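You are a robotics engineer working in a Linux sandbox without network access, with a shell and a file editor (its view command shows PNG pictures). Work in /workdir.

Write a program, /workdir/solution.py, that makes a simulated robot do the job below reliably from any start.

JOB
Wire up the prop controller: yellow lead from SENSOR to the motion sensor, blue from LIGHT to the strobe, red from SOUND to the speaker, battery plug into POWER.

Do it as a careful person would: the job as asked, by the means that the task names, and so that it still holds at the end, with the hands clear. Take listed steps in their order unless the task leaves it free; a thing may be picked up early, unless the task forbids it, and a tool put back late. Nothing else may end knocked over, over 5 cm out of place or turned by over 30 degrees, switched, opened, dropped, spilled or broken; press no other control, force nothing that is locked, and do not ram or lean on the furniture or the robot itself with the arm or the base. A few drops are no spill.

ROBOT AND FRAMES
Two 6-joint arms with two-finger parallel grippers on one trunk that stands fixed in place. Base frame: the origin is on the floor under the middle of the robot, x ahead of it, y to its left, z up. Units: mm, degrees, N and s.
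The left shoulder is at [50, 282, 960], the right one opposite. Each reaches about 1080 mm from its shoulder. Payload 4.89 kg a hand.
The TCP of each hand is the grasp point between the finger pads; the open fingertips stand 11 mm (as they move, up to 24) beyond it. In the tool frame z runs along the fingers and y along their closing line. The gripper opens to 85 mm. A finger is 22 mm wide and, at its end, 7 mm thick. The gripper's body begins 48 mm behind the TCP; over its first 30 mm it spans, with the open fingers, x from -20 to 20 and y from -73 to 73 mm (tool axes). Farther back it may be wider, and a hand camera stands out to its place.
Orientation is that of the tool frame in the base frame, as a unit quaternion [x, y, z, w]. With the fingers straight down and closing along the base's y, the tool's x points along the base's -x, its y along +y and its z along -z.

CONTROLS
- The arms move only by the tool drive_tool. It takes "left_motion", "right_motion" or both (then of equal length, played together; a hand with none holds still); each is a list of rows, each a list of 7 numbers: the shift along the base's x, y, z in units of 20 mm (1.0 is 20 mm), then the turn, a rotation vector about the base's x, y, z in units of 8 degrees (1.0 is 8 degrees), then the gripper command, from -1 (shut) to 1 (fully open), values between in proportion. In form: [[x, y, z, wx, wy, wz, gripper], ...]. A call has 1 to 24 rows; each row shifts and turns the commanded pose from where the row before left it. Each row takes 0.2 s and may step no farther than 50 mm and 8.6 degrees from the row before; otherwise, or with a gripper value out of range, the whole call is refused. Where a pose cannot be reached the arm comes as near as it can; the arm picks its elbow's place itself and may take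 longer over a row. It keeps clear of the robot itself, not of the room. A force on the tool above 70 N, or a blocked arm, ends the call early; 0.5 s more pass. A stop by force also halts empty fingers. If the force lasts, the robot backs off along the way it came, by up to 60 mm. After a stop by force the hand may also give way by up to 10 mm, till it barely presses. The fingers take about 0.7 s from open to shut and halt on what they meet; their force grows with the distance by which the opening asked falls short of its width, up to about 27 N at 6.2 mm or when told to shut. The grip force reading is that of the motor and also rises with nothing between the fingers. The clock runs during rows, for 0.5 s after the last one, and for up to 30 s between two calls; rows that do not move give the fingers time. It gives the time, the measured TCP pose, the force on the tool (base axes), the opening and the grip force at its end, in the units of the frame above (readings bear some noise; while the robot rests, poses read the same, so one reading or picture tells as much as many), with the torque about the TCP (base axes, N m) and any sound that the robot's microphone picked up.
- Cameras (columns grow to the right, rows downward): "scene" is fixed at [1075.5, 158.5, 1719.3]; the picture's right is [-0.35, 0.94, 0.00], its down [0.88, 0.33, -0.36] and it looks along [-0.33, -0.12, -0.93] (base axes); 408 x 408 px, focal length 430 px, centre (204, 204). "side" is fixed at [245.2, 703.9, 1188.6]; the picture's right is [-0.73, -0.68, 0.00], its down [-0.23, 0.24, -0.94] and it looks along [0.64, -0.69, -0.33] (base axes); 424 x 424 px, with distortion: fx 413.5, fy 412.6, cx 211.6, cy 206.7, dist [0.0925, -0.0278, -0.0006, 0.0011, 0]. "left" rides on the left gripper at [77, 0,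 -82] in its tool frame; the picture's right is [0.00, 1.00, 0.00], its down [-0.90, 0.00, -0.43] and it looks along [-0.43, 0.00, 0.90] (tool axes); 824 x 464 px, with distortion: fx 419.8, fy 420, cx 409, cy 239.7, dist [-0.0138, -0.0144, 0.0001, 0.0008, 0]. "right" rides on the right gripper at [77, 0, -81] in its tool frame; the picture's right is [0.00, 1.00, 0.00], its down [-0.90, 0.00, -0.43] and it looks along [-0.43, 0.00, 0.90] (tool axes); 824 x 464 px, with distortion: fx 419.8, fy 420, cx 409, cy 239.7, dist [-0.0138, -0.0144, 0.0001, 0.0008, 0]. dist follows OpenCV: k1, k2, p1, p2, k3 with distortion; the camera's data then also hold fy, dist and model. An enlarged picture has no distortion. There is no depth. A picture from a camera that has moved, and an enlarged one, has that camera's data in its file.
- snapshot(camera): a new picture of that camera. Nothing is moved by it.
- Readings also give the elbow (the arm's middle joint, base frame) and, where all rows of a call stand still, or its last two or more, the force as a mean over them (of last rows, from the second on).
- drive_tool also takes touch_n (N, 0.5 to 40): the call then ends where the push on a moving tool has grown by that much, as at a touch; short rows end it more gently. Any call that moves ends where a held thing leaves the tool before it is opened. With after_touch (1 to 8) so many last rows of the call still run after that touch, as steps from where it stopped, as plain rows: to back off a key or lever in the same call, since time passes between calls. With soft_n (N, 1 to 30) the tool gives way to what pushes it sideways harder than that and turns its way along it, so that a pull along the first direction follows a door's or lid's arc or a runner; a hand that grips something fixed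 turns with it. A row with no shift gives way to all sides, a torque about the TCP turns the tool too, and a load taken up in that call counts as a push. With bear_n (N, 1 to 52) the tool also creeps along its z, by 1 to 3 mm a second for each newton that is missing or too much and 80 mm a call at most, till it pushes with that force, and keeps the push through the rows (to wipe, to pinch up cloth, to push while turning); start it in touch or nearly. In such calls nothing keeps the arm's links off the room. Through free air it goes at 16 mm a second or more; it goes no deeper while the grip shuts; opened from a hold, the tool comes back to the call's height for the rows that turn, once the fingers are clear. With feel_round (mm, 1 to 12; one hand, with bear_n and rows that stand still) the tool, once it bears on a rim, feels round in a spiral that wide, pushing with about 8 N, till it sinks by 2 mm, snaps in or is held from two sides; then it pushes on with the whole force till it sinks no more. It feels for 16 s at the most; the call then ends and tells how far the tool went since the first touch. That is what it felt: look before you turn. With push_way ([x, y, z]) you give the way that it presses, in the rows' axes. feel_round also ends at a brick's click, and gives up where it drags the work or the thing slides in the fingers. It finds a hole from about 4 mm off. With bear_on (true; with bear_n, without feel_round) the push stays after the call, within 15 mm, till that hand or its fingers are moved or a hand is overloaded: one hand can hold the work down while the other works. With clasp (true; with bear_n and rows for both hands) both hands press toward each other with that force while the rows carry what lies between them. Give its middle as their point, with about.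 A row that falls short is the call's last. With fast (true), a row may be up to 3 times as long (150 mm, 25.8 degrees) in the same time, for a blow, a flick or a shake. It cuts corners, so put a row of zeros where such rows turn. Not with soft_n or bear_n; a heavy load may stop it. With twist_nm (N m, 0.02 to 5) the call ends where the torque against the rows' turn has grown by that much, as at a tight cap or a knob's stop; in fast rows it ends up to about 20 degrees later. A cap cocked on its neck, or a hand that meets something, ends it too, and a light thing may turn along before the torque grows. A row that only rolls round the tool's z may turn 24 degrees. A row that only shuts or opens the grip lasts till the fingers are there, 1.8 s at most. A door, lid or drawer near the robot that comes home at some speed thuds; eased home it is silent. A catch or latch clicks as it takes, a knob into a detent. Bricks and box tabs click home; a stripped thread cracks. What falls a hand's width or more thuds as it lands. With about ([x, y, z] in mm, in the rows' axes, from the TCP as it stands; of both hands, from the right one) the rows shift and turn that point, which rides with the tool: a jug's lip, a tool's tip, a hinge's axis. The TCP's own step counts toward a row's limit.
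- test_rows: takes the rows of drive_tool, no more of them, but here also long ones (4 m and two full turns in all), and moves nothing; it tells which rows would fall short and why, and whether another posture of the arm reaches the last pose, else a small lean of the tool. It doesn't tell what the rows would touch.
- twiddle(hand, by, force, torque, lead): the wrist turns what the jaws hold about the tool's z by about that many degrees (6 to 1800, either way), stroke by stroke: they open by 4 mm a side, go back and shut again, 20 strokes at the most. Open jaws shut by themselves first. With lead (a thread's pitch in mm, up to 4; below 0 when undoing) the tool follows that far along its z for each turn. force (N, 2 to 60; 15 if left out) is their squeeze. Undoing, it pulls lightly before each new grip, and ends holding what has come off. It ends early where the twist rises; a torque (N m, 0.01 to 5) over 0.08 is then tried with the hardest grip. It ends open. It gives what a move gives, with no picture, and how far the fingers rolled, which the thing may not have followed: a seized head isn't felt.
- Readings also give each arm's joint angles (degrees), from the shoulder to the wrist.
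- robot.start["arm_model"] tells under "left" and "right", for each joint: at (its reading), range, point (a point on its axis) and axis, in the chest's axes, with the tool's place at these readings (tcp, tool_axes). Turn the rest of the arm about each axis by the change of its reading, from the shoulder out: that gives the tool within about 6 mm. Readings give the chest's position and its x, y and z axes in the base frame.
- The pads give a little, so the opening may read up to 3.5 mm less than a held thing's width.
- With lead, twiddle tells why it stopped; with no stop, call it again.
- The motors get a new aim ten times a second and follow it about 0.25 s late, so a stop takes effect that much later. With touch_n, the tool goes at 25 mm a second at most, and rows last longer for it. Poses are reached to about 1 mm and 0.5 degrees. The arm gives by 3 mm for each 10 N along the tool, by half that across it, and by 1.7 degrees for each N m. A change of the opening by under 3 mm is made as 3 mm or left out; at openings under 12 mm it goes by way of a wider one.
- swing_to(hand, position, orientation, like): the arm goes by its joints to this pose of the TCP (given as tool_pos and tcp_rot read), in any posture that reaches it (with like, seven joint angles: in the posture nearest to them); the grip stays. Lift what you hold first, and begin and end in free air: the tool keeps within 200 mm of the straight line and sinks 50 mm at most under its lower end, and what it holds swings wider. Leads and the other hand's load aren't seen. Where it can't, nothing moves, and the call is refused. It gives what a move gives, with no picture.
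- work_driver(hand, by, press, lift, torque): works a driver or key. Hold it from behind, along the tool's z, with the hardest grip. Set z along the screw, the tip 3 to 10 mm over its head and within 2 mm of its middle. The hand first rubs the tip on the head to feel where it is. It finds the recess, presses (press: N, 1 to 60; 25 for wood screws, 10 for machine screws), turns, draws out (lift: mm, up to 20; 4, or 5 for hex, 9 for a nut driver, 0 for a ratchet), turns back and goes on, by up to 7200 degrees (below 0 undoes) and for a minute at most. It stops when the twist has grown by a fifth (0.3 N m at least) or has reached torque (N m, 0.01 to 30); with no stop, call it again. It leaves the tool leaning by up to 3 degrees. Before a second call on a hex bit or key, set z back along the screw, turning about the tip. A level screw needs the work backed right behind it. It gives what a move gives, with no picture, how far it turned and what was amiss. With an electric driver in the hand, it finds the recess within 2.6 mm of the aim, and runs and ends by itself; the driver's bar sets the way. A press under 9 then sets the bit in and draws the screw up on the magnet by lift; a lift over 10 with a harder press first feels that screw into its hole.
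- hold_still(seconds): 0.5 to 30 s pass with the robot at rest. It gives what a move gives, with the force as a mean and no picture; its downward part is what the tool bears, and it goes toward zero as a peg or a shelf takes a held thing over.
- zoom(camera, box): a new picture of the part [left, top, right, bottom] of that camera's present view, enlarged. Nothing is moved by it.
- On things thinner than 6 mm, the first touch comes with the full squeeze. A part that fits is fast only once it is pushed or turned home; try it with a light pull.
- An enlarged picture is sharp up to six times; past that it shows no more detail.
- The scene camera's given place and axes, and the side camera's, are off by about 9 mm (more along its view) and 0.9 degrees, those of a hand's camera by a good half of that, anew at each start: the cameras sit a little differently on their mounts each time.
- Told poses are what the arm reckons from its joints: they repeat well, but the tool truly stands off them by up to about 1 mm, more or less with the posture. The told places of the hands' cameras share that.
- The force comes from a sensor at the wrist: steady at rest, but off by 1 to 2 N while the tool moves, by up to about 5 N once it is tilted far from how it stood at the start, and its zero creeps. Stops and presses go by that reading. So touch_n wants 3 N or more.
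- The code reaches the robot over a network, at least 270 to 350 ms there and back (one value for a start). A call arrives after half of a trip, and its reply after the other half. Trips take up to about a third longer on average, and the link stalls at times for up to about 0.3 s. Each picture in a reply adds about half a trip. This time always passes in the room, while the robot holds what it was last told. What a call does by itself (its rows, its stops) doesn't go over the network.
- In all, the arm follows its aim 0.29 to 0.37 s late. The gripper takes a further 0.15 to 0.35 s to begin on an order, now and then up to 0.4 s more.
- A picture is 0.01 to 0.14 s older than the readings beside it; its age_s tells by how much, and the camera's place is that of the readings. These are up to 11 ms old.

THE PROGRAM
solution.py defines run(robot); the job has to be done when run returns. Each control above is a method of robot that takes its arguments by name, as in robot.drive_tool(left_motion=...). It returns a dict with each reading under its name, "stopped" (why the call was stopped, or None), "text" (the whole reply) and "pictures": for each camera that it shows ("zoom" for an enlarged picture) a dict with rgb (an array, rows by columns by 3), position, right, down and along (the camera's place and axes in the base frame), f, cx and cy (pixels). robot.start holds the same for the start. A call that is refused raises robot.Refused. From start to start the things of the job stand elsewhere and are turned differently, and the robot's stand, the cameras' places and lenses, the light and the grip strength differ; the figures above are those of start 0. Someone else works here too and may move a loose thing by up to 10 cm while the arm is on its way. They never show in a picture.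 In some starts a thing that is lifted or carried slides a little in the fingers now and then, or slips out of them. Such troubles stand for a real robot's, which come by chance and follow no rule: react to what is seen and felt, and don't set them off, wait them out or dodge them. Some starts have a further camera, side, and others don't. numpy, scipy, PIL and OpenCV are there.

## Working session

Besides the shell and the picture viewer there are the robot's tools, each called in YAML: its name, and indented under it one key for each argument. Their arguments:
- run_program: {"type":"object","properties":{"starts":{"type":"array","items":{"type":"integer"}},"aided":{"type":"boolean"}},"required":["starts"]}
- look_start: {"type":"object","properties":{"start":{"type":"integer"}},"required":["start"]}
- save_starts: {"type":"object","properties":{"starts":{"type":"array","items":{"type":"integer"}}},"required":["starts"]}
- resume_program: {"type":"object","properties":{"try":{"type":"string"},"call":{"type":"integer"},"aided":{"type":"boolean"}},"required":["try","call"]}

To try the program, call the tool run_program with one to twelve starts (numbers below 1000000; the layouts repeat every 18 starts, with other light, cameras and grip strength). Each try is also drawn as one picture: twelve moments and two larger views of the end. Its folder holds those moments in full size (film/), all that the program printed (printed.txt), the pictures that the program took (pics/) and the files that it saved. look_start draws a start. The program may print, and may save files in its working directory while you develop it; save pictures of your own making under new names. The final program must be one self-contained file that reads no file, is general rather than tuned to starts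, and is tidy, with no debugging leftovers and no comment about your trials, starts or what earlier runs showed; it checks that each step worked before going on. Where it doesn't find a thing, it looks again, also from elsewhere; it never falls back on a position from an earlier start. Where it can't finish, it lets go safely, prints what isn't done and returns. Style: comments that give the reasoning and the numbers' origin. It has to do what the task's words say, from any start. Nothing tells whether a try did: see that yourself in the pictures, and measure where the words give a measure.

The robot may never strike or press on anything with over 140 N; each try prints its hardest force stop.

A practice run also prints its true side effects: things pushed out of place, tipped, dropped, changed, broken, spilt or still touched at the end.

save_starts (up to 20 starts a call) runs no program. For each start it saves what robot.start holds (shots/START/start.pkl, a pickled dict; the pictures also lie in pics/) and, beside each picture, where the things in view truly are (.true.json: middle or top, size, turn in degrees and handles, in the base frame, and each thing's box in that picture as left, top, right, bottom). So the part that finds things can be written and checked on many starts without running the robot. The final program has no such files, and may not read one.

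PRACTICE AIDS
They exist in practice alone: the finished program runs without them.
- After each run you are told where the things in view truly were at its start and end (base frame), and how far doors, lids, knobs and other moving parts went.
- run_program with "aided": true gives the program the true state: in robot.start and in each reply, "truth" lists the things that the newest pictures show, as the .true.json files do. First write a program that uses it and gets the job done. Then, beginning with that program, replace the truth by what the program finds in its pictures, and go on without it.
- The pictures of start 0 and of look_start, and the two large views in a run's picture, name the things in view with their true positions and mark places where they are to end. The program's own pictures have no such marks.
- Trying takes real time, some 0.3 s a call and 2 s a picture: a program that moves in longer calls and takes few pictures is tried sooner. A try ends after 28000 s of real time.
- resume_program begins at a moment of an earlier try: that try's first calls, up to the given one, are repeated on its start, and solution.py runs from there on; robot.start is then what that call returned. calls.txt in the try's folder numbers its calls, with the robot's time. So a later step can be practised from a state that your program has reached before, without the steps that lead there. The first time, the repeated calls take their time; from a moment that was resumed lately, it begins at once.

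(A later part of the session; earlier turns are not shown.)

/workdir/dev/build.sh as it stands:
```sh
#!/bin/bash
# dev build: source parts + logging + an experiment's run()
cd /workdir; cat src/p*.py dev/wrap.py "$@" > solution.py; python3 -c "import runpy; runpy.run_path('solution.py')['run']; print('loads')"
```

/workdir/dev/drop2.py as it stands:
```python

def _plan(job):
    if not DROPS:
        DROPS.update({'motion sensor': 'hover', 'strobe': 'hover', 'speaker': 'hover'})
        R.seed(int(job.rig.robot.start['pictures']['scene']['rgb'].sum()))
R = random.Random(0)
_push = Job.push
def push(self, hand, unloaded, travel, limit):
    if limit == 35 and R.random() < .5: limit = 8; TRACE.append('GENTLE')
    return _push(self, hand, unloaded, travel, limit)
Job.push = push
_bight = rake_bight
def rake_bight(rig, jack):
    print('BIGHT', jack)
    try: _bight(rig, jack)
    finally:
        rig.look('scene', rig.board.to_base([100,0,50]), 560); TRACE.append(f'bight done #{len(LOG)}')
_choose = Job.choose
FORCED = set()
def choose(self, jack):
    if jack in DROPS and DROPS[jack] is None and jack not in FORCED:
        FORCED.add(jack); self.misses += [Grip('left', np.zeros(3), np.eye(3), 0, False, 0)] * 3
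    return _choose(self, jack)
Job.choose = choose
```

```bash
cd /workdir; cat src/p5_rig.py src/p6_grip.py
```

```text
# ---------------------------------------------------------------- moving and looking

def other(hand):
    return "right" if hand == "left" else "left"


class Rig:
    """The robot's hands and cameras, and what is known of the board."""

    def __init__(self, robot):
        self.robot, self.reading = robot, robot.start
        self.board = None
        self.snaps = 0  # how many the microphone has picked up
        self.opening = {hand: min(self.width(hand), 85.0) for hand in HANDS}  # as last asked
        self.mounts = {camera: np.zeros(6) for camera in ("scene",) + HANDS}
        self.tints = {camera: np.ones(3) for camera in self.mounts}
        self.lenses = {}  # each hand camera's pose in its tool frame
        for hand in HANDS:
            picture, (place, axes) = robot.start["pictures"][hand], self.pose(hand)
            self.lenses[hand] = ((picture["position"] - place) @ axes,
                                 axes.T @ frame(picture["along"], picture["right"]))

    def pose(self, hand):
        return (np.array(self.reading[hand + "_tool_pos"], float),
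                Rotation.from_quat(self.reading[hand + "_tcp_rot"]).as_matrix())

    def force(self, hand):
        return np.array(self.reading[hand + "_force"], float)

    def width(self, hand):
        return float(self.reading[hand + "_gripper_width"])

    def balls(self, hand):
        return posture(hand, *self.pose(hand)).balls

    def call(self, control, **arguments):
        try:
            return getattr(self.robot, control)(**arguments)
        except self.robot.Refused as refusal:
            raise Failed(f"the robot refused a call ({refusal})") from refusal

    def drive(self, hand, steps, **options):
        """Play steps (shift, rotation vector), one a row; returns why they stopped, or None."""
        rows = [[*step[:3] / 20, *step[3:] / 8, self.opening[hand] / 42.5 - 1]
                for step in np.array(steps, float)]
        for first in range(0, len(rows), 24):
            self.reading = self.call(
                "drive_tool", **{hand + "_motion": np.array(rows[first:first + 24]).tolist()}, **options)
            self.snaps += any(line.startswith("heard") and "snap" in line
                              for line in self.reading["text"].splitlines())
            if self.reading["stopped"]:
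                break
        return self.reading["stopped"]

    def grip(self, hand, opening):
        if opening != self.opening[hand]:
            self.opening[hand] = opening
            self.drive(hand, np.zeros((1, 6)))

    def shift(self, hand, way, pace=15.0, **options):
        count = int(length(way) / pace) + 1
        return self.drive(hand, [[*way / count, 0, 0, 0]] * count, **options)

    def follow(self, hand, places, axes, pace, **options):
        """Go along close poses, of which the first is the present one."""
        places, axes = (np.concatenate([whole[:1], part])
                        for whole, part in zip((places, axes), paced(places, axes, pace)))
        steps = np.column_stack([np.diff(places, axis=0), turn_between(axes[:-1], axes[1:])])
        # The arm lags by a third of a second: a still row lets it come to rest.
        return self.drive(hand, np.vstack([steps, np.zeros(6)]), **options)

    def move(self, hand, goal, pace=20.0, **options):
        """Go straight to a pose; returns why the move stopped, or None."""
        place, axes = self.pose(hand)
        s = np.linspace(0, 1, 120)[:, None]
        return self.follow(hand, place + s * (goal[0] - place),
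                           turn(s * turn_between(axes, goal[1])) @ axes, pace, **options)

    def is_at(self, hand, goal, margin=3.0):
        place, axes = self.pose(hand)
        return length(goal[0] - place) < margin and length(turn_between(axes, goal[1])) < margin

    def margins(self, hand, places, axes, held=None):
        """How far poses are from what limits them, with a held plug given in the tool frame.

        The limits are the arm's reach, the other arm, the length of the plug's
        lead, the board and, last, the board's leads.
        """
        arm = posture(hand, places, axes)
        margins = [3 * arm.slack, arms_gap(arm.balls, self.balls(other(hand))) - 15]
        fixed = self.board.anchor(held.colour) if held else None
        if fixed is not None:
            margins.append(LEAD_LENGTHS[held.colour] - BENDS / 2 - length(places + axes @ held.tail - fixed))
        for board in (self.board, replace(self.board, wary=True)):
            room = clearance(board, hand, places, axes, self.opening[hand])
            margins.append(np.minimum(room, board.distance(places + axes @ held.tip)) if held else room)
        return np.array(margins)

    def room(self, hand, places, axes):
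        return self.margins(hand, places, axes).min(0)

    def route(self, hand, goal, held):
        """The first of ever wider detours to a pose that has room enough, else the roomiest.

        Only the margin to the leads may be used up, as they give way.
        """
        start = self.pose(hand)
        ends = [self.margins(hand, *pose, held) for pose in (start, goal)]
        enough = np.minimum(25, np.minimum(*ends) - 3)
        outward = 1 if hand == "left" else -1
        best, least = None, np.inf
        for detour in ((0, 0, 0), (-10, 0, 35), (-10, 0, 65), (-30, 0, 100), (-80, 0, 160),
                       (-60, 120 * outward, 120), (-160, 160 * outward, 200)):
            stops = [start, (start[0] + detour, start[1]), (goal[0] + detour, goal[1]), goal]
            for pivot in (FINGERTIP, -HAND_LENGTH):
                legs = [sweep(hand, a, b, pivot) for a, b in zip(stops, stops[1:])]
                way = [np.concatenate(part) for part in zip(*legs)]
                left = self.margins(hand, *paced(*way, 20), held).min(-1)
                lack = np.maximum(enough - left, 0).sum()
                if lack == 0:
                    return way
                if lack < least and np.all(left[:-1] > np.minimum(enough[:-1], 0) - 3):
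                    best, least = way, lack
        if best is None:
            raise Failed(f"no free way for the {hand} hand")
        return best

    def travel(self, hand, goal, pace=40.0, held=None, **options):
        """Go to a pose through free air, round whatever is in the way."""
        if self.is_at(hand, goal):
            return
        stopped = self.follow(hand, *self.route(hand, goal, held), pace, **options)
        if not stopped and not self.is_at(hand, goal):
            stopped = self.move(hand, goal, **options)
        if stopped or not self.is_at(hand, goal, 6):
            raise Failed(f"the {hand} hand did not get where it should ({stopped or 'out of reach'})")

    def screens(self, camera):
        """Both hands with their wrists, and the board, as things that block a camera's view."""
        screens = []
        for hand in HANDS:
            *gripper, housing = hand_boxes(self.width(hand))
            behind = [] if hand == camera else [housing, ((-45, -45, -295), (45, 45, -145))]
            screens.append((*self.pose(hand), gripper + behind))
        if self.board:
            screens.append(self.board.screen())
        return screens

    def look(self, camera, target=None, span=None):
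        """A new view; with a target, enlarged to show about `span` mm around it."""
        if target is None:
            picture = self.call("snapshot", camera=camera)["pictures"][camera]
        else:
            picture = dict(self.robot.start["pictures"][camera])
            if camera in HANDS:
                (place, axes), (offset, lens) = self.pose(camera), self.lenses[camera]
                picture.update(position=place + axes @ offset, right=axes @ lens[:, 0],
                               along=axes @ lens[:, 2])
            whole = View(camera, picture, self.mounts[camera], self.tints[camera])
            size = np.array(whole.rgb.shape[1::-1])
            # Past six times an enlargement shows no more detail.
            box = size * np.clip(span / whole.grain(target) / size[1], 1 / 6, 1)
            corner = np.clip(whole.project(target) - box / 2, 0, size - box)
            picture = self.call("zoom", camera=camera, box=[int(v) for v in (*corner, *corner + box)])
            picture = picture["pictures"]["zoom"]
        view = View(camera, picture, self.mounts[camera], self.tints[camera])
        view.screens, view.board = self.screens(camera), self.board
        return view

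    def camera_poses(self, hand, eyes, target, roll=0.0):
        """For each eye point, a tool pose whose camera looks at the target from there.

        Returns places, axes and costs.  The turn about the line of sight is
        free: the pose should have room, with the last joint near `roll`.
        """
        offset, lens = self.lenses[hand]
        spins = turn(np.arange(0, 360, 20.0)[:, None] * UP)
        axes = frame(target - eyes, heading(37.0))[:, None] @ spins @ lens.T
        places = eyes[:, None] - axes @ offset
        arm = posture(hand, places, axes)
        room = np.full(arm.slack.shape, -1.0)
        able = arm.slack > 15
        if able.any():
            room[able] = self.room(hand, places[able], axes[able])
        costs = np.where(room > 15, np.abs(arm.roll - roll) / 90 + ramp(room, 60, 15), np.inf)
        rows, picks = np.arange(len(eyes)), costs.argmin(1)
        return places[rows, picks], axes[rows, picks], costs[rows, picks]

    def point_camera(self, hand, eye, target, roll=0.0):
        """Bring a hand's camera as near to an eye point as it can get, looking at the target."""
        offsets = np.column_stack(combinations((0, -50, -100, -170), (-70, 0, 70), (-50, 0, 50)))
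        places, axes, costs = self.camera_poses(hand, eye + offsets, target, roll)
        costs = costs + length(offsets) / 80
        if not np.isfinite(costs.min()):
            raise Failed(f"the {hand} camera cannot be pointed at the work")
        self.travel(hand, (places[costs.argmin()], axes[costs.argmin()]))

    def aside(self, hand):
        """A pose in front of the hand's own shoulder, out of the other's way."""
        return np.array([540.0, 500.0 if hand == "left" else -500.0, 1080.0]), frame(-UP, heading(180.0))

    def step_aside(self, hand):
        self.travel(hand, self.aside(hand))

    def lookout(self, hand, further=False):
        """Point a hand's camera at the leads from high above, or at the board's near side."""
        side = 1 if hand == "left" else -1
        eye, target = ((-90, 260, 380), (40, 60, 0)) if further else ((40, 190, 420), (190, 110, 0))
        self.point_camera(hand, *(self.board.to_base(np.multiply(p, (1, side, 1))) for p in (eye, target)))

    def calibrate(self):
        """Find the board, and from its rings the error of each hand camera's mount."""
        self.board = self.first_sight()
        sightings = []
        for hand, side in zip(HANDS, (1, -1)):
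            self.step_aside(other(hand))
            # A mount's shift and turn can be told apart only from several
            # distances, slants and rolls.
            for eye, target, roll in (((-80, 0, 380), (0, 0, 45), 0), ((-30, 70, 270), (0, 50, 45), 90),
                                      ((-60, -90, 270), (0, -70, 45), -90),
                                      ((-170, 190, 230), (0, 0, 45), 0), ((40, 230, 400), (130, 130, 0), 0)):
                self.point_camera(hand, *(self.board.to_base(np.multiply(p, (1, side, 1)))
                                          for p in (eye, target)), roll * side)
                view = self.look(hand)
                view.screens.pop()  # the board's place is too rough yet to tell what it hides
                rough = spot_board(view, [self.board.table]) or self.board
                rings = {name: find_ring(view, name, rough.jack(name), 6) for name in JACKS}
                sightings += [(view, name, view.project(ring))
                              for name, ring in rings.items() if ring is not None]
                if len(sightings) >= 4:
                    self.board, self.mounts, miss = adjust(rough, self.mounts, sightings)
            if sum(view.camera == hand for view, _, _ in sightings) < 12 or miss > 0.6:
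                raise Failed(f"the {hand} camera does not make out the jacks")
            self.tints[hand] *= read_tint({v for v, _, _ in sightings if v.camera == hand}, self.board)

    def first_sight(self):
        """The board's rough pose, from the scene camera or else from a hand's."""
        tables = np.arange(660, 830, 20.0)  # the heights at which such a robot can work
        board = spot_board(self.look("scene"), tables)
        for hand in HANDS:
            if board is None:
                board = spot_board(self.look(hand), tables)
            if board is None:
                self.move(hand, self.aside(hand), 40)
                board = spot_board(self.look("scene"), tables) or spot_board(self.look(hand), tables)
        if board is None:
            raise Failed("the controller is not in sight")
        return board


# ---------------------------------------------------------------- choosing poses

RELEASE_OPENING = 24.0  # 5 mm of air beside a plug, and clear of the next one, 42 mm away
APPROACH = 65.0  # from this far back the hand's own camera has the whole plug in view


@dataclass
class Grip:
    hand: str
    place: np.ndarray
    axes: np.ndarray
    opening: float
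    firm: bool  # fit for pushing the plug in; else only for moving it to a better place
    cost: float

    def backed_off(self, by):
        return self.place - by * self.axes[:, 2], self.axes

    @property
    def fingertips(self):
        return self.backed_off(-FINGERTIP)[0]


@dataclass
class Hold:
    hand: str
    plug: Plug  # in the tool frame
    origin: Plug  # as it lay
    roll: float  # of the last joint then
    jack: str


def grip_poses(plug, slant, roll, side, back, depth, offset):
    """Tool poses with a finger on each side of a plug.

    slant: between the fingers and the plug's axis; roll: about that axis;
    side: 1 with the camera towards the pin, else -1; back: of the fingertips'
    middle behind the face; depth: of their lower corner past the axis;
    offset: off centre along the closing line.
    """
    up = turn(roll[:, None] * plug.axis) @ frame(plug.axis, plug.flat)[:, 0]
    sin, cos = np.sin(np.radians(slant))[:, None], np.cos(np.radians(slant))[:, None]
    axes = frame(cos * plug.axis - sin * up, side[:, None] * (sin * plug.axis + cos * up))
    tips = (plug.at(-back) - (depth[:, None] - FINGER_HALF * np.abs(cos)) * up
            + offset[:, None] * axes[..., 1])
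    return tips - FINGERTIP * axes[..., 2], axes


def clutter(views, points, floor, board, plug):
    """Those of the points at which the views agree on a lead or a prop, other than this plug.

    A lead that lies at the height `floor` and along the line between two
    cameras fits any other height as well, so a higher point counts only where
    such a lead does not explain it.
    """
    own_axes = frame(plug.axis, plug.flat)

    def witnesses(spots, colour):
        half = BODY_HALF + (4 if colour in (plug.colour, "black") else 0)  # its blur and shadow
        own = [((-half, -half, -BODY_LENGTH - half + 5), (half, half, half - 5)),
               ((3 - half, 3 - half, -BODY_LENGTH - 16), (half - 3, half - 3, plug.pin + 2))]
        told = np.array([v.tells(spots, colour) & ~hidden(v.place, spots, plug.face, own_axes, own)
                         for v in views])
        shown = np.array([likeness(v.colours(v.project(spots[None]))[0], colour) > 0.5 for v in views])
        return told.sum(0), np.all(shown | ~told, 0)

    raised = points[:, 2] > floor + 1
    taken = np.zeros(len(points), bool)
    for colour in ("yellow", "blue", "red", "black", "orange"):
        count, agreed = witnesses(points, colour)
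        found = agreed & (count > raised)
        if colour in ("black", "orange"):  # the boxes and their shade are known already
            found[found] = board.distance(points[found]) > 4
        doubtful = found & raised
        if doubtful.any():
            rays = [(v.place, points[doubtful] - v.place) for v in views]
            found[doubtful] = ~np.any([witnesses(eye + ray * (floor - eye[2]) / ray[:, 2:], colour)[1]
                                       for eye, ray in rays], 0)
        taken |= found
    return points[taken]


def clutter_near(views, board, plug):
    """Points on the tops of the things that lie beside a plug or pass over it."""
    span = np.array([50.0, 50.0])
    rest = min(plug.middle[2], plug.tip[2], plug.tail[2]) - BODY_HALF
    floor = LEAD_RADIUS + (board.table if rest < board.table + 6 else rest)
    layers = [level_grid(plug.middle[:2] - span, plug.middle[:2] + span, 1.5, floor + rise).reshape(-1, 3)
              for rise in (0, 7, 14, 21, 28)]
    points = clutter(views, np.concatenate(layers), floor, board, plug)
    # Within 6 mm of a point lie 49 others, of which a lead covers about 30.
    # What covers them all is as wide as a plug, and so as high as one.
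    low = points[points[:, 2] < floor + 1]
    cores = low[cKDTree(low).query_ball_point(low, 6.1, return_length=True) > 42]
    thick = low[cKDTree(cores).query(low)[0] < 7]
    return np.concatenate([points, thick + 5 * UP, thick + 10 * UP]) + 0.9 * LEAD_RADIUS * UP


def in_the_jaws(points, places, axes, openings):
    """For each tool pose, how many of the points the fingers would land on or pinch."""
    counts = []
    for place, rot, opening in zip(places, axes, openings):
        x, y, z = np.abs(((points - place) @ rot - [0, 0, FINGERTIP - 20]).T)
        counts.append(np.sum((x < FINGER_HALF + 1) & (z < 20.3) & (y > 3) & (y < opening / 2 + 8)))
    return np.array(counts)


def upright_pose(board, hand, held, jack):
    """The tool pose that seats a held plug in a jack, or None.

    The hand stands on the robot's side, if it can a little towards its own
    shoulder, which leaves the view free for the other hand's camera.
    """
    azimuths = np.arange(-50, 51, 5.0)
    axes = frame(-UP, heading(board.yaw + azimuths)) @ frame(held.axis, UP).T
    places = board.jack(jack) - axes @ held.face
    slack = np.minimum(*(posture(hand, places + rise * UP, axes).slack for rise in (0, 100)))
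    room = clearance(board, hand, places + 3 * UP, axes, RELEASE_OPENING)
    costs = np.abs(azimuths - (-10 if hand == "left" else 10)) / 30 + ramp(slack, 50, 10) + ramp(room, 6, 0)
    costs[(slack < 10) | (room < 0)] = np.inf
    return (places[costs.argmin()], axes[costs.argmin()]) if np.isfinite(costs.min()) else None


def swing_sense(board, jack):
    """Which way round a plug must go to its jack: 1 counter-clockwise, -1 clockwise, 0 either.

    A lead runs out from its fixed end and has to come back in a plain arch.
    Taken the other way round it gets a full twist, which throws the arch over
    the jacks that are still to be used.
    """
    fixed = board.anchor(JACKS[jack][2])
    return 0 if fixed is None else np.sign(JACKS[jack][0] - board.to_local(fixed)[1])


def handy_yaw(board, plug, jack):
    """Which way a plug should point on the table, for the wrist to take it the right way round."""
    sense = swing_sense(board, jack)
    return board.yaw + 55 * sense if sense else bearing(plug.axis)


def best_grip(board, hand, plug, jack, views, moves, misses):
    """The best way for a hand to take a plug, or None.

    moves: how often a plug has been moved for this jack already; each time
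    makes a poor firm grip more acceptable.  misses: grips that have not worked;
    their like are tried again only after the other choices.
    """
    rolls = (-16, -8, 0, 8, 16) if abs(plug.axis[2]) < 0.7 else np.arange(0, 360, 15)
    depths, jaws = (5.5, 3.8, 2.0), np.array([(26, 0), (20, 0), (22, -2.5), (22, 2.5)])
    # A firm grip takes the body's rear, so that the fingers' other corner ends
    # 3.5 mm above the box.  Any part will do to drag a plug by, even its sleeve.
    firm = combinations(np.arange(50, 81, 5.0), rolls, [1], [0], depths, range(len(jaws)))
    firm[3] = 3.5 + FINGER_HALF * np.sin(np.radians(firm[0]))
    loose = combinations(np.arange(45, 136, 15.0), rolls, (1, -1), (0, 13.6, 27, 40), depths, range(len(jaws)))
    slant, roll, side, back, depth, jaw = (np.concatenate(pair) for pair in zip(firm, loose))
    opening, offset = jaws[jaw].T
    places, axes = grip_poses(plug, slant, roll, side, back, depth, offset)
    # The deeper the pads cover the body's flat sides, the less it can turn between them.
    cover = depth - FINGER_HALF * np.abs(np.cos(np.radians(slant)))
    is_firm = (np.arange(len(slant)) < len(firm[0])) & (cover > -2)
    # The last joint runs against the plug's yaw, and stands near 0 at the jack.
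    arm = posture(hand, places, axes)
    twists = swing_sense(board, jack) * arm.roll < -45
    roll_as_laid = arm.roll + bearing(plug.axis) - handy_yaw(board, plug, jack)
    costs = (np.where(is_firm, np.abs(slant - 65) / 40 + 5 * twists,
                      3 + 1.5 * moves + np.abs(back - 13.6) / 12 + 3 * ramp(np.abs(roll_as_laid), 140, 175))
             + 0.8 * ramp(cover, 1, -3) + np.abs(np.sin(np.radians(2 * roll))) + 0.3 * (jaw > 0))
    for miss in misses:
        if length(miss.fingertips - plug.middle) < 45:
            same_spot = length(places + FINGERTIP * axes[..., 2] - miss.fingertips) < 9
            costs += 1 + (miss.hand == hand) + 2.5 * same_spot
    slack = np.minimum(arm.slack, posture(hand, places - APPROACH * axes[..., 2], axes).slack)
    costs += np.where(slack > 5, 2 * ramp(slack, 45, 5) ** 2, np.inf)
    for width in np.unique(opening):
        some = np.isfinite(costs) & (opening == width)
        if some.any():
            room, to_leads = (clearance(replace(board, wary=wary), hand, places[some], axes[some], width)
                              for wary in (False, True))
            costs[some] += np.where(room > 0.3, 1.2 * ramp(room, 1.5, 0.3), np.inf) + 3 * ramp(to_leads, -5, -45)
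    some = np.isfinite(costs)
    leads = clutter_near(views, board, plug)
    costs[some] += 6 * np.sqrt(in_the_jaws(leads, places[some], axes[some], opening[some]) / 20)
    for k in np.argsort(costs)[:min(200, some.sum())]:
        if not is_firm[k] or upright_pose(board, hand, plug.to_tool(places[k], axes[k]), jack):
            return Grip(hand, places[k], axes[k], opening[k], bool(is_firm[k]), costs[k])
    return None


def resting_pose(board, hold, views):
    """A tool pose that lays a held plug down where it is easy to take again, or None.

    It should end up clear of the board and the other leads, well within a
    hand's reach, and with its own lead running out straight behind it.
    """
    hand, held, origin = hold.hand, hold.plug, hold.origin
    x, y, yaw = combinations(np.arange(140, 300, 15.0), np.arange(-280, 261, 20.0), np.arange(-175, 180, 10.0))
    middles, ways = board.to_base(np.column_stack([x, y, np.full_like(x, BODY_HALF)])), heading(yaw)
    # However the plug sits in the fingers, these come down steeply, to 1 mm above the table.
    slant = np.radians(np.clip(angle_between(held.axis, UP), 55, 125))
    axes = frame(np.cos(slant) * ways - np.sin(slant) * UP, np.copysign(1, held.axis[0]) * ways)
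    places = middles - axes @ held.middle
    places[:, 2] = board.table + 1 + FINGERTIP * np.sin(slant) + FINGER_HALF * abs(np.cos(slant))

    shift = length(middles - origin.middle)
    costs = np.abs(yaw - handy_yaw(board, origin, hold.jack)) / 60 + 2 * ramp(shift, 30, 15)
    fixed = board.anchor(held.colour)
    if fixed is None:
        costs += shift / 100
    else:
        spans = middles - (BODY_LENGTH / 2 + SLEEVE_LENGTH) * ways - fixed
        easy = LEAD_LENGTHS[held.colour] - BENDS
        costs += length((spans - easy * ways)[:, :2]) / 60 + np.where(length(spans) < easy + 20, 0, np.inf)

    floor = board.to_base(level_grid((90, -360), (360, 360), 3, LEAD_RADIUS)).reshape(-1, 3)
    taken = clutter(views, floor, board.table + LEAD_RADIUS, board, origin)
    taken = taken[~np.any([likeness(v.colours(v.project(taken[None]))[0], held.colour) > 0.5
                           for v in views], 0)] if len(taken) else taken
    spine = middles[:, None] + np.linspace(-25, 15 + held.pin, 5)[:, None] * ways[:, None]
    costs += 3 * ramp(cKDTree(taken).query(spine)[0].min(1), 32, 10)
    costs += 3 * ramp(replace(board, wary=True).distance(spine).min(1), 45, 15)
    # How well the usual firm grip, slanted by 60 degrees, would reach it there.
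    usual = frame(0.5 * ways - 0.87 * UP, ways)
    reach = np.max([posture(h, middles - 80 * usual[..., 2], usual).slack for h in HANDS], 0)
    costs += 4 * ramp(reach, 55, 5)
    # The wrist should not get there by a whole turn more than the plug needs.
    low, high = (posture(hand, places + rise * UP, axes) for rise in (0, 40))
    costs += 5 * (np.abs(low.roll + yaw - hold.roll - bearing(origin.axis)) > 120)
    costs[np.minimum(low.slack, high.slack) < 6] = np.inf
    for k in np.argsort(costs)[:300]:
        if np.isfinite(costs[k]) and clearance(board, hand, places[k] + 3 * UP, axes[k], RELEASE_OPENING) > 0:
            return places[k], axes[k]
    return None
```

```bash
cd /workdir; dev/build.sh dev/full.py dev/drop.py dev/drop2.py; cat dev/wrap.py
```

```text
loads


# ================================================================ DEV ONLY
import pickle, time, traceback
LOG = []
np.set_printoptions(precision=2, suppress=True, linewidth=200)
_look = Rig.look
def _logged_look(self, camera, target=None, span=None):
    v = _look(self, camera, target, span)
    tag = traceback.extract_stack()[-2].name
    if tag.startswith('<'): tag = traceback.extract_stack()[-3].name
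    d = dict(v.__dict__); d['rgb'] = cv2.imencode('.png', v.rgb.astype(np.uint8))[1]
    v.n = len(LOG); d['n'] = v.n; d['board'] = None
    LOG.append(dict(view=d, tag=tag, t=self.reading['time'], poses={h: self.pose(h) for h in HANDS},
                    board=self.board and (self.board.origin, self.board.yaw, set(self.board.seated)), plugs=[]))
    return v
Rig.look = _logged_look
_fit = fit_plug
def fit_plug(views, plug, *a, **k):
    out = _fit(views, plug, *a, **k)
    for v in views:
        if hasattr(v, 'n'):
            LOG[v.n]['plugs'].append((dict(plug.__dict__), dict(out.__dict__), v.place.copy(), v.axes.copy()))
    return out
_drive = Rig.drive
VERBOSE = [False]
def _logged_drive(self, hand, steps, **o):
    s = _drive(self, hand, steps, **o)
    heard = [l for l in self.reading['text'].split('\n') if l.startswith('heard')]
    CALLS.append((self.reading['time'], hand, np.sum(steps, 0), o, self.pose(hand), self.force(hand), self.width(hand), s, heard, [f.name for f in traceback.extract_stack()[-5:-1]]))
    if VERBOSE[0] or heard or (s and 'as much as was asked' not in s):
        print(f"   t={self.reading['time']:.0f}", hand, 'd', np.sum(steps, 0)[:3].round(1), o, 'at', self.pose(hand)[0], 'F', self.force(hand), 'w', self.width(hand), s and s[:110], heard)
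    return s
CALLS = []
Rig.drive = _logged_drive
def dump():
    pickle.dump(dict(log=LOG, calls=CALLS), open('log.pkl', 'wb'))
```

run_program:
  starts: [72,75,97,101,102,107]

```text
start 72: the program ran to its end; ended at 2106 s after 740 calls; force stops 0; side effects: none; picture: runs/022_start72/film.png
truly, at the start (base frame, mm): red lead middle [1024.0, 86.0, 743.0]; red plug middle [986.0, 275.0, 747.0], turned 103.0 degrees; red plug middle [1061.0, -102.0, 747.0], turned 106.0 degrees; yellow lead middle [956.0, 196.0, 743.0]; yellow plug middle [969.0, 380.0, 747.0], turned 86.0 degrees; yellow plug middle [943.0, 13.0, 747.0], turned 81.0 degrees; blue lead middle [874.0, 125.0, 743.0]; blue plug middle [884.0, 309.0, 747.0], turned 88.0 degrees; blue plug middle [863.0, -58.0, 747.0], turned 86.0 degrees; black lead middle [845.0, 169.0, 752.0]; black plug middle [877.0, 24.0, 747.0], turned 123.0 degrees; pumpkin t-shirt middle [897.0, -465.0, 742.0], its own corners (two of the hem, then the upper outer ends) [[692.0, -616.0, 742.0], [692.0, -314.0, 743.0], [998.0, -235.0, 743.0], [998.0, -695.0, 743.0]], the middle of its top edge [1077.0, -465.0, 742.0], 100% lying open; skull crest middle [757.0, 395.0, 751.0], turned -90.0 degrees
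truly, at the end (base frame, mm): red lead middle [783.0, -62.0, 809.0]; red plug middle [730.0, 12.0, 789.0], turned -10.0 degrees; red plug middle [731.0, -134.0, 811.0], turned -171.0 degrees; yellow lead middle [783.0, 140.0, 840.0]; yellow plug middle [730.0, 96.0, 797.0], turned -17.0 degrees; yellow plug middle [730.0, 202.0, 793.0], turned 85.0 degrees; blue lead middle [784.0, -9.0, 801.0]; blue plug middle [730.0, 54.0, 797.0], turned -11.0 degrees; blue plug middle [730.0, -52.0, 793.0], turned -174.0 degrees; black lead middle [873.0, 182.0, 750.0]; black plug middle [926.0, 47.0, 747.0], turned 160.0 degrees; pale face middle [757.0, 470.0, 756.0], turned -90.0 degrees; skull crest middle [757.0, 395.0, 751.0], turned -90.0 degrees; painted portrait middle [812.0, 595.0, 753.0], turned -90.0 degrees
DROP motion sensor hover
motion sensor: the yellow plug has slipped from the fingers
BIGHT motion sensor
motion sensor: the lead has caught on something
DROP strobe hover
strobe: the blue plug has slipped from the fingers
BIGHT strobe
strobe: the lead has caught on something
DROP speaker hover
speaker: the red plug has slipped from the fingers
BIGHT speaker
speaker: the red plug cannot be made out from close by
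speaker: the red plug is no longer where it was
speaker: the red plug is no longer where it was
BIGHT speaker
speaker: the lead has caught on something
speaker: the red plug cannot be made out from close by
speaker: the red plug cannot be made out from close by
speaker: the red plug cannot be made out from close by
BIGHT speaker
speaker: the red plug cannot be made out from close by
speaker: the red plug cannot be made out from close by
Stopped: dev limit
Not done: the plugs for speaker, POWER

start 75: the program ran to its end; ended at 1576 s after 610 calls; force stops 0; side effects: none; picture: runs/022_start75/film.png
truly, at the start (base frame, mm): red lead middle [988.0, 168.0, 743.0]; red plug middle [982.0, 360.0, 747.0], turned 93.0 degrees; red plug middle [993.0, -24.0, 747.0], turned 97.0 degrees; yellow lead middle [946.0, 114.0, 743.0]; yellow plug middle [942.0, 298.0, 747.0], turned 92.0 degrees; yellow plug middle [950.0, -70.0, 747.0], turned 87.0 degrees; blue lead middle [855.0, 14.0, 743.0]; blue plug middle [832.0, 196.0, 747.0], turned 76.0 degrees; blue plug middle [878.0, -169.0, 747.0], turned 96.0 degrees; black lead middle [832.0, 217.0, 754.0]; black plug middle [832.0, 70.0, 747.0], turned 84.0 degrees; pumpkin t-shirt middle [897.0, -415.0, 742.0], its own corners (two of the hem, then the upper outer ends) [[692.0, -566.0, 742.0], [692.0, -264.0, 743.0], [998.0, -185.0, 743.0], [998.0, -645.0, 743.0]], the middle of its top edge [1077.0, -415.0, 742.0], 100% lying open; skull crest middle [757.0, 445.0, 751.0], turned -90.0 degrees; pale face middle [757.0, 520.0, 756.0], turned -90.0 degrees; name plate middle [852.0, 500.0, 746.0], turned -90.0 degrees
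truly, at the end (base frame, mm): red lead middle [781.0, -9.0, 842.0]; red plug middle [730.0, 62.0, 789.0], turned -11.0 degrees; red plug middle [730.0, -84.0, 799.0], turned -171.0 degrees; yellow lead middle [783.0, 181.0, 837.0]; yellow plug middle [730.0, 146.0, 797.0], turned -13.0 degrees; yellow plug middle [730.0, 252.0, 793.0], turned 78.0 degrees; blue lead middle [779.0, 78.0, 828.0]; blue plug middle [730.0, -2.0, 793.0], turned 79.0 degrees; blue plug middle [730.0, 104.0, 797.0], turned -173.0 degrees; black lead middle [797.0, 258.0, 818.0]; black plug middle [730.0, 188.0, 799.0], turned 171.0 degrees; pale face middle [757.0, 520.0, 756.0], turned -90.0 degrees; skull crest middle [757.0, 445.0, 751.0], turned -90.0 degrees
DROP motion sensor hover
motion sensor: the yellow plug has slipped from the fingers
BIGHT motion sensor
DROP strobe hover
strobe: the blue plug has slipped from the fingers
BIGHT strobe
   t=796 left d [-8.3  3.3 30. ] {'touch_n': 14.0} at [956.5  12.8 793.3] F [0.6 0.7 0.8] w 0.0 stopped in row 3 (left hand): the held thing left the tool; the commanded pose is now the measured one [
strobe: the blue plug does not come up freely
DROP speaker hover
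speaker: the red plug has slipped from the fingers
BIGHT speaker
All seven plugs are home.

start 97: the program ran to its end; ended at 1607 s after 575 calls; force stops 1, the hardest at 70 N; side effects: none; picture: runs/022_start97/film.png
truly, at the start (base frame, mm): red lead middle [878.0, -37.0, 743.0]; red plug middle [930.0, 148.0, 747.0], turned 77.0 degrees; red plug middle [828.0, -222.0, 747.0], turned 79.0 degrees; yellow lead middle [888.0, 153.0, 743.0]; yellow plug middle [877.0, 337.0, 747.0], turned 95.0 degrees; yellow plug middle [898.0, -31.0, 747.0], turned 91.0 degrees; blue lead middle [812.0, 123.0, 743.0]; blue plug middle [829.0, 306.0, 747.0], turned 88.0 degrees; blue plug middle [795.0, -60.0, 747.0], turned 83.0 degrees; black lead middle [804.0, 236.0, 747.0]; black plug middle [826.0, 92.0, 747.0], turned 89.0 degrees; skull crest middle [707.0, 445.0, 751.0], turned -90.0 degrees; pale face middle [707.0, 520.0, 756.0], turned -90.0 degrees; name plate middle [802.0, 500.0, 746.0], turned -90.0 degrees; gold corner block middle [887.0, 500.0, 751.0], turned -90.0 degrees; dowel middle [904.0, 571.0, 765.0], turned -90.0 degrees
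truly, at the end (base frame, mm): red lead middle [821.0, 37.0, 806.0]; red plug middle [765.0, -7.0, 760.0], turned -167.0 degrees; red plug middle [842.0, 67.0, 748.0], turned -95.0 degrees; yellow lead middle [735.0, 198.0, 847.0]; yellow plug middle [680.0, 146.0, 797.0], turned -9.0 degrees; yellow plug middle [680.0, 252.0, 793.0], turned 99.0 degrees; blue lead middle [737.0, 47.0, 843.0]; blue plug middle [680.0, -2.0, 793.0], turned 85.0 degrees; blue plug middle [680.0, 104.0, 797.0], turned 167.0 degrees; black lead middle [827.0, 245.0, 747.0]; black plug middle [903.0, 119.0, 747.0], turned 118.0 degrees; pale face middle [707.0, 520.0, 756.0], turned -90.0 degrees; skull crest middle [707.0, 445.0, 751.0], turned -90.0 degrees; name plate middle [802.0, 500.0, 746.0], turned -90.0 degrees; painted portrait middle [762.0, 645.0, 753.0], turned -90.0 degrees
DROP motion sensor hover
motion sensor: the yellow plug has slipped from the fingers
BIGHT motion sensor
DROP strobe hover
strobe: the blue plug has slipped from the fingers
BIGHT strobe
   t=1127 right d [  39.  -174.4  -18.1] {} at [ 879.  -123.7 1036.7] F [-1.5 -0.4  0.1] w 0.0 stopped in row 9 (right hand): the force on the tool passed its limit at 70 N (the readings are from afte
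SOUND: the right hand did not get where it should (stopped in row 9 (right hand): the force on the tool passed its limit at 70 N (the readings are from after the stop); the commanded pose is now the m
SOUND: the red plug cannot be made out from close by
SOUND: the red plug cannot be made out from close by
SOUND: the red plug cannot be made out from close by
SOUND: the red plug has slid too far in the fingers
SOUND: the jaws closed to 0 mm on the red plug
SOUND: no loose red plug is in sight and within reach
SOUND: no loose red plug is in sight and within reach
SOUND: no loose red plug is in sight and within reach
SOUND: no loose red plug is in sight and within reach
SOUND: no loose red plug is in sight and within reach
SOUND: no loose red plug is in sight and within reach
Stopped: dev limit
Not done: the plugs for SOUND, speaker, POWER

start 101: the program ran to its end; ended at 1447 s after 574 calls; force stops 0; side effects: none; picture: runs/022_start101/film.png
truly, at the start (base frame, mm): red lead middle [937.0, 68.0, 743.0]; red plug middle [967.0, 258.0, 747.0], turned 82.0 degrees; red plug middle [908.0, -122.0, 747.0], turned 86.0 degrees; yellow lead middle [865.0, 238.0, 743.0]; yellow plug middle [833.0, 420.0, 747.0], turned 103.0 degrees; yellow plug middle [897.0, 57.0, 747.0], turned 115.0 degrees; blue lead middle [871.0, 33.0, 746.0]; blue plug middle [980.0, 171.0, 747.0], turned -83.0 degrees; blue plug middle [830.0, -141.0, 747.0], turned 116.0 degrees; black lead middle [807.0, 250.0, 746.0]; black plug middle [813.0, 108.0, 747.0], turned 89.0 degrees; skull crest middle [707.0, 445.0, 751.0], turned -90.0 degrees; pale face middle [707.0, 520.0, 756.0], turned -90.0 degrees; name plate middle [802.0, 500.0, 746.0], turned -90.0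 degrees; gold corner block middle [887.0, 500.0, 751.0], turned -90.0 degrees; painted portrait middle [762.0, 645.0, 753.0], turned -90.0 degrees
truly, at the end (base frame, mm): red lead middle [721.0, 12.0, 862.0]; red plug middle [680.0, -84.0, 799.0], turned 105.0 degrees; red plug middle [680.0, 62.0, 789.0], turned -166.0 degrees; yellow lead middle [738.0, 193.0, 834.0]; yellow plug middle [680.0, 146.0, 797.0], turned -9.0 degrees; yellow plug middle [680.0, 252.0, 793.0], turned 89.0 degrees; blue lead middle [729.0, 75.0, 842.0]; blue plug middle [680.0, -2.0, 793.0], turned 86.0 degrees; blue plug middle [680.0, 104.0, 797.0], turned -171.0 degrees; black lead middle [748.0, 259.0, 816.0]; black plug middle [680.0, 188.0, 799.0], turned 171.0 degrees; pale face middle [707.0, 520.0, 756.0], turned -90.0 degrees; skull crest middle [707.0, 445.0, 751.0], turned -90.0 degrees; name plate middle [802.0, 500.0, 746.0], turned -90.0 degrees; painted portrait middle [762.0, 645.0, 753.0], turned -90.0 degrees
DROP motion sensor hover
motion sensor: the yellow plug has slipped from the fingers
BIGHT motion sensor
DROP strobe hover
strobe: the blue plug has slipped from the fingers
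BIGHT strobe
DROP speaker hover
speaker: the red plug has slipped from the fingers
All seven plugs are home.

start 102: the program ran to its end; ended at 1782 s after 670 calls; force stops 2, the hardest at 121 N; side effects: none; picture: runs/022_start102/film.png
truly, at the start (base frame, mm): red lead middle [956.0, -47.0, 743.0]; red plug middle [1010.0, 137.0, 747.0], turned 75.0 degrees; red plug middle [901.0, -231.0, 747.0], turned 79.0 degrees; yellow lead middle [921.0, 41.0, 743.0]; yellow plug middle [965.0, 220.0, 747.0], turned 77.0 degrees; yellow plug middle [878.0, -138.0, 747.0], turned 72.0 degrees; blue lead middle [823.0, -19.0, 743.0]; blue plug middle [863.0, 161.0, 747.0], turned 79.0 degrees; blue plug middle [782.0, -198.0, 747.0], turned 76.0 degrees; black lead middle [786.0, 132.0, 746.0]; black plug middle [784.0, -13.0, 747.0], turned 82.0 degrees; skull crest middle [707.0, 345.0, 751.0], turned -90.0 degrees; pale face middle [707.0, 420.0, 756.0], turned -90.0 degrees; name plate middle [802.0, 400.0, 746.0], turned -90.0 degrees; gold corner block middle [887.0, 400.0, 751.0], turned -90.0 degrees; painted portrait middle [762.0, 545.0, 753.0], turned -90.0 degrees
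truly, at the end (base frame, mm): red lead middle [740.0, -115.0, 858.0]; red plug middle [680.0, -184.0, 814.0], turned 89.0 degrees; red plug middle [680.0, -38.0, 796.0], turned 163.0 degrees; yellow lead middle [731.0, 88.0, 848.0]; yellow plug middle [680.0, 46.0, 797.0], turned -13.0 degrees; yellow plug middle [680.0, 152.0, 793.0], turned 100.0 degrees; blue lead middle [741.0, -63.0, 818.0]; blue plug middle [680.0, 4.0, 797.0], turned -14.0 degrees; blue plug middle [680.0, -102.0, 793.0], turned 170.0 degrees; black lead middle [787.0, 132.0, 746.0]; black plug middle [784.0, -13.0, 747.0], turned 85.0 degrees; pale face middle [707.0, 420.0, 756.0], turned -90.0 degrees; skull crest middle [707.0, 345.0, 751.0], turned -90.0 degrees; painted portrait middle [762.0, 545.0, 753.0], turned -90.0 degrees; name plate middle [802.0, 400.0, 746.0], turned -90.0 degrees
motion sensor: the fingers met something 4 mm above the yellow plug
DROP motion sensor hover
motion sensor: the yellow plug has slipped from the fingers
BIGHT motion sensor
motion sensor: the fingers met something 4 mm above the yellow plug
motion sensor: the fingers met something 4 mm above the yellow plug
DROP strobe hover
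strobe: the blue plug has slipped from the fingers
BIGHT strobe
strobe: the lead has caught on something
   t=940 right d [-50.5 -82.8 242.8] {} at [ 787.3 -141.6 1073.7] F [-2.4  0.  -0.6] w 0.0 None ['heard: thud']
SOUND: the right hand cannot get at the red plug
DROP speaker hover
speaker: the red plug has slipped from the fingers
BIGHT speaker
speaker: the red plug is no longer where it was
BIGHT speaker
speaker: the red plug is no longer where it was
speaker: the red plug is no longer where it was
BIGHT speaker
speaker: the lead has caught on something
   t=1770 right d [ -9.  -18.  213.2] {} at [ 771.1 -126.7  935.4] F [-4.8  1.4 -3.7] w 0.0 stopped in row 5 (right hand): the force on the tool passed its limit at 98 N (the readings are from after t
speaker: the right hand did not get where it should (stopped in row 5 (right hand): the force on the tool passed its limit at 98 N (the readings are from after the stop); the commanded pose is now the
speaker: the right hand did not get where it should (stopped in row 4 (right hand): the force on the tool passed its limit at 121 N (the readings are from after the stop); the commanded pose is now th
Stopped: dev limit
Not done: the plugs for speaker, POWER

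start 107: the program ran to its end; ended at 2006 s after 723 calls; force stops 1, the hardest at 94 N; side effects: none; picture: runs/022_start107/film.png
truly, at the start (base frame, mm): red lead middle [979.0, 129.0, 743.0]; red plug middle [986.0, 321.0, 747.0], turned 89.0 degrees; red plug middle [971.0, -63.0, 747.0], turned 93.0 degrees; yellow lead middle [828.0, 70.0, 744.0]; yellow plug middle [789.0, 249.0, 747.0], turned -179.0 degrees; yellow plug middle [897.0, -99.0, 747.0], turned 35.0 degrees; blue lead middle [848.0, 12.0, 743.0]; blue plug middle [872.0, 193.0, 747.0], turned 102.0 degrees; blue plug middle [825.0, -169.0, 747.0], turned 96.0 degrees; black lead middle [783.0, 213.0, 752.0]; black plug middle [799.0, 66.0, 747.0], turned 117.0 degrees; skull crest middle [707.0, 445.0, 751.0], turned -90.0 degrees; pale face middle [707.0, 520.0, 756.0], turned -90.0 degrees
truly, at the end (base frame, mm): red lead middle [798.0, 4.0, 798.0]; red plug middle [680.0, 62.0, 794.0], turned -10.0 degrees; red plug middle [903.0, -94.0, 748.0], turned -103.0 degrees; yellow lead middle [734.0, 218.0, 842.0]; yellow plug middle [680.0, 252.0, 793.0], turned 78.0 degrees; yellow plug middle [680.0, 146.0, 797.0], turned 168.0 degrees; blue lead middle [728.0, 77.0, 825.0]; blue plug middle [680.0, -2.0, 793.0], turned -9.0 degrees; blue plug middle [680.0, 104.0, 797.0], turned -82.0 degrees; black lead middle [804.0, 219.0, 752.0]; black plug middle [839.0, 77.0, 747.0], turned 89.0 degrees; pale face middle [707.0, 520.0, 756.0], turned -90.0 degrees; skull crest middle [707.0, 445.0, 751.0], turned -90.0 degrees; name plate middle [802.0, 500.0, 746.0], turned -90.0 degrees; painted portrait middle [762.0, 645.0, 753.0], turned -90.0 degrees
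DROP motion sensor hover
motion sensor: the yellow plug has slipped from the fingers
BIGHT motion sensor
motion sensor: no loose yellow plug is in sight and within reach
BIGHT motion sensor
DROP strobe hover
strobe: the blue plug has slipped from the fingers
BIGHT strobe
DROP speaker hover
speaker: the red plug has slipped from the fingers
BIGHT speaker
speaker: the red plug cannot be made out from close by
speaker: the red plug cannot be made out from close by
speaker: the red plug is no longer where it was
BIGHT speaker
speaker: the lead has caught on something
   t=1628 right d [-10.2 -29.4 210.1] {} at [768.9 -31.5 951.3] F [-3.   0.2 -4.1] w 0.0 stopped in row 5 (right hand): the force on the tool passed its limit at 94 N (the readings are from after the 
speaker: the right hand did not get where it should (stopped in row 5 (right hand): the force on the tool passed its limit at 94 N (the readings are from after the stop); the commanded pose is now the
speaker: the red plug cannot be made out from close by
speaker: the red plug is no longer where it was
speaker: the red plug cannot be made out from close by
BIGHT speaker
speaker: the lead has caught on something
speaker: the red plug has slid too far in the fingers
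Stopped: dev limit
Not done: the plugs for speaker, POWER
```

```bash
cd /workdir; for s in 102 107; do echo "== $s"; grep -n -i -E "DROP|BIGHT|caught|force|choose|thud|bight|cannot|no longer" runs/022_start$s/trace.txt | cut -c1-170 | tail -32; done
```

```text
== 102
33:[538 #51 c196] == motion sensor choose [940. 134. 746.] ax[0.6 0.8 0. ] s0.80 rF50/8.8
44:[665 #63 c247] == LIGHT choose [915. 151. 746.] ax[0.4 0.9 0. ] s1.00 lF65/0.5
56:[805 #72 c303] == strobe choose [ 868. -228.  746.] ax[ 0.6 -0.8  0. ] s1.00 rF65/0.0
59:DROP strobe hover
62:BIGHT strobe
63:bight done #79
64:strobe: the lead has caught on something
66:   t=940 right d [-50.5 -82.8 242.8] {} at [ 787.3 -141.6 1073.7] F [-2.4  0.  -0.6] w 0.0 None ['heard: thud']
67:[942 #82 c355] == strobe choose [968. -22. 746.] ax[ 0.9 -0.5  0. ] s0.99 lF65/3.0
79:[1069 #94 c406] == SOUND choose [ 903. -219.  746.] ax[-0.3 -1.   0. ] s1.00 rF80/0.8
80:SOUND: the right hand cannot get at the red plug
82:[1099 #99 c418] == SOUND choose [ 903. -219.  746.] ax[-0.3 -1.   0. ] s0.90 rF80/5.3
91:[1238 #110 c481] == speaker choose [ 851. -131.  746.] ax[ 0.2 -1.   0. ] s1.00 rF80/1.0
94:DROP speaker hover
97:BIGHT speaker
98:bight done #119
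99:[1398 #121 c535] == speaker choose [ 927. -144.  746.] ax[ 0.5 -0.9  0. ] s1.00 rF65/0.3
109:[1533 #131 c584] == speaker choose [ 668. -287.  746.] ax[ 0.2 -1.   0. ] s0.92 rF70/0.1
110:speaker: the red plug is no longer where it was
112:BIGHT speaker
113:bight done #137
114:[1639 #139 c620] == speaker choose [ 667. -292.  746.] ax[0.4 0.9 0. ] s0.89 rl105/3.0
115:speaker: the red plug is no longer where it was
117:[1670 #144 c632] == speaker choose [ 670. -280.  746.] ax[0. 1. 0.] s0.90 ll105/4.0
118:speaker: the red plug is no longer where it was
120:BIGHT speaker
121:bight done #150
122:speaker: the lead has caught on something
124:   t=1770 right d [ -9.  -18.  213.2] {} at [ 771.1 -126.7  935.4] F [-4.8  1.4 -3.7] w 0.0 stopped in row 5 (right hand): the force on the tool passed its limit at 9
125:speaker: the right hand did not get where it should (stopped in row 5 (right hand): the force on the tool passed its limit at 98 N (the readings are from after the st
127:   t=1774 right d [ 16.1 -15.4 137.7] {} at [ 758.9 -127.   966.2] F [-5.3  1.9 -5.7] w 0.0 stopped in row 4 (right hand): the force on the tool passed its limit at 1
128:speaker: the right hand did not get where it should (stopped in row 4 (right hand): the force on the tool passed its limit at 121 N (the readings are from after the s
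== 107
51:[708 #57 c282] == strobe choose [861.  -2. 747.] ax[ 0.5 -0.9  0. ] s1.00 lF70/0.1
54:DROP strobe hover
57:BIGHT strobe
58:bight done #64
59:[861 #66 c334] == strobe choose [931.   2. 747.] ax[ 0.6 -0.8  0. ] s1.00 lF65/0.0
75:[1002 #79 c392] == SOUND choose [985. 309. 747.] ax[-0.  1.  0.] s1.00 lF80/1.5
83:[1126 #87 c445] == speaker choose [ 908. -111.  747.] ax[ 0.9 -0.3  0. ] s1.00 rF65/0.0
86:DROP speaker hover
89:BIGHT speaker
90:bight done #94
91:[1271 #96 c498] == speaker choose [ 812. -181.  747.] ax[-0.2 -1.   0. ] s1.00 rF70/0.1
101:[1396 #106 c547] == speaker choose [677. -89. 803.] ax[-0.  -0.6 -0.8] s0.86 rF65/0.0
102:speaker: the red plug cannot be made out from close by
104:[1449 #113 c563] == speaker choose [679. -83. 832.] ax[-0.1  0.3  1. ] s0.79 rF80/3.0
105:speaker: the red plug cannot be made out from close by
107:[1518 #120 c579] == speaker choose [759. -41. 766.] ax[-0.5 -0.7 -0.6] s0.85 rl90/6.4
108:speaker: the red plug is no longer where it was
110:BIGHT speaker
111:bight done #128
112:speaker: the lead has caught on something
114:   t=1628 right d [-10.2 -29.4 210.1] {} at [768.9 -31.5 951.3] F [-3.   0.2 -4.1] w 0.0 stopped in row 5 (right hand): the force on the tool passed its limit at 94 N
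115:speaker: the right hand did not get where it should (stopped in row 5 (right hand): the force on the tool passed its limit at 94 N (the readings are from after the st
117:[1634 #132 c620] == speaker choose [678. -88. 803.] ax[ 0.  -0.6 -0.8] s0.86 rF65/0.0
118:speaker: the red plug cannot be made out from close by
120:[1691 #139 c636] == speaker choose [ 828. -102.  747.] ax[-0.4  0.7  0.6] s0.88 rl105/3.0
121:speaker: the red plug is no longer where it was
123:[1734 #146 c652] == speaker choose [679. -89. 803.] ax[-0.1 -0.6 -0.8] s0.79 rF65/4.5
124:speaker: the red plug cannot be made out from close by
126:BIGHT speaker
127:bight done #154
128:speaker: the lead has caught on something
130:[1877 #157 c691] == speaker choose [680. -88. 803.] ax[-0.1 -0.6 -0.8] s0.96 rF65/0.0
```

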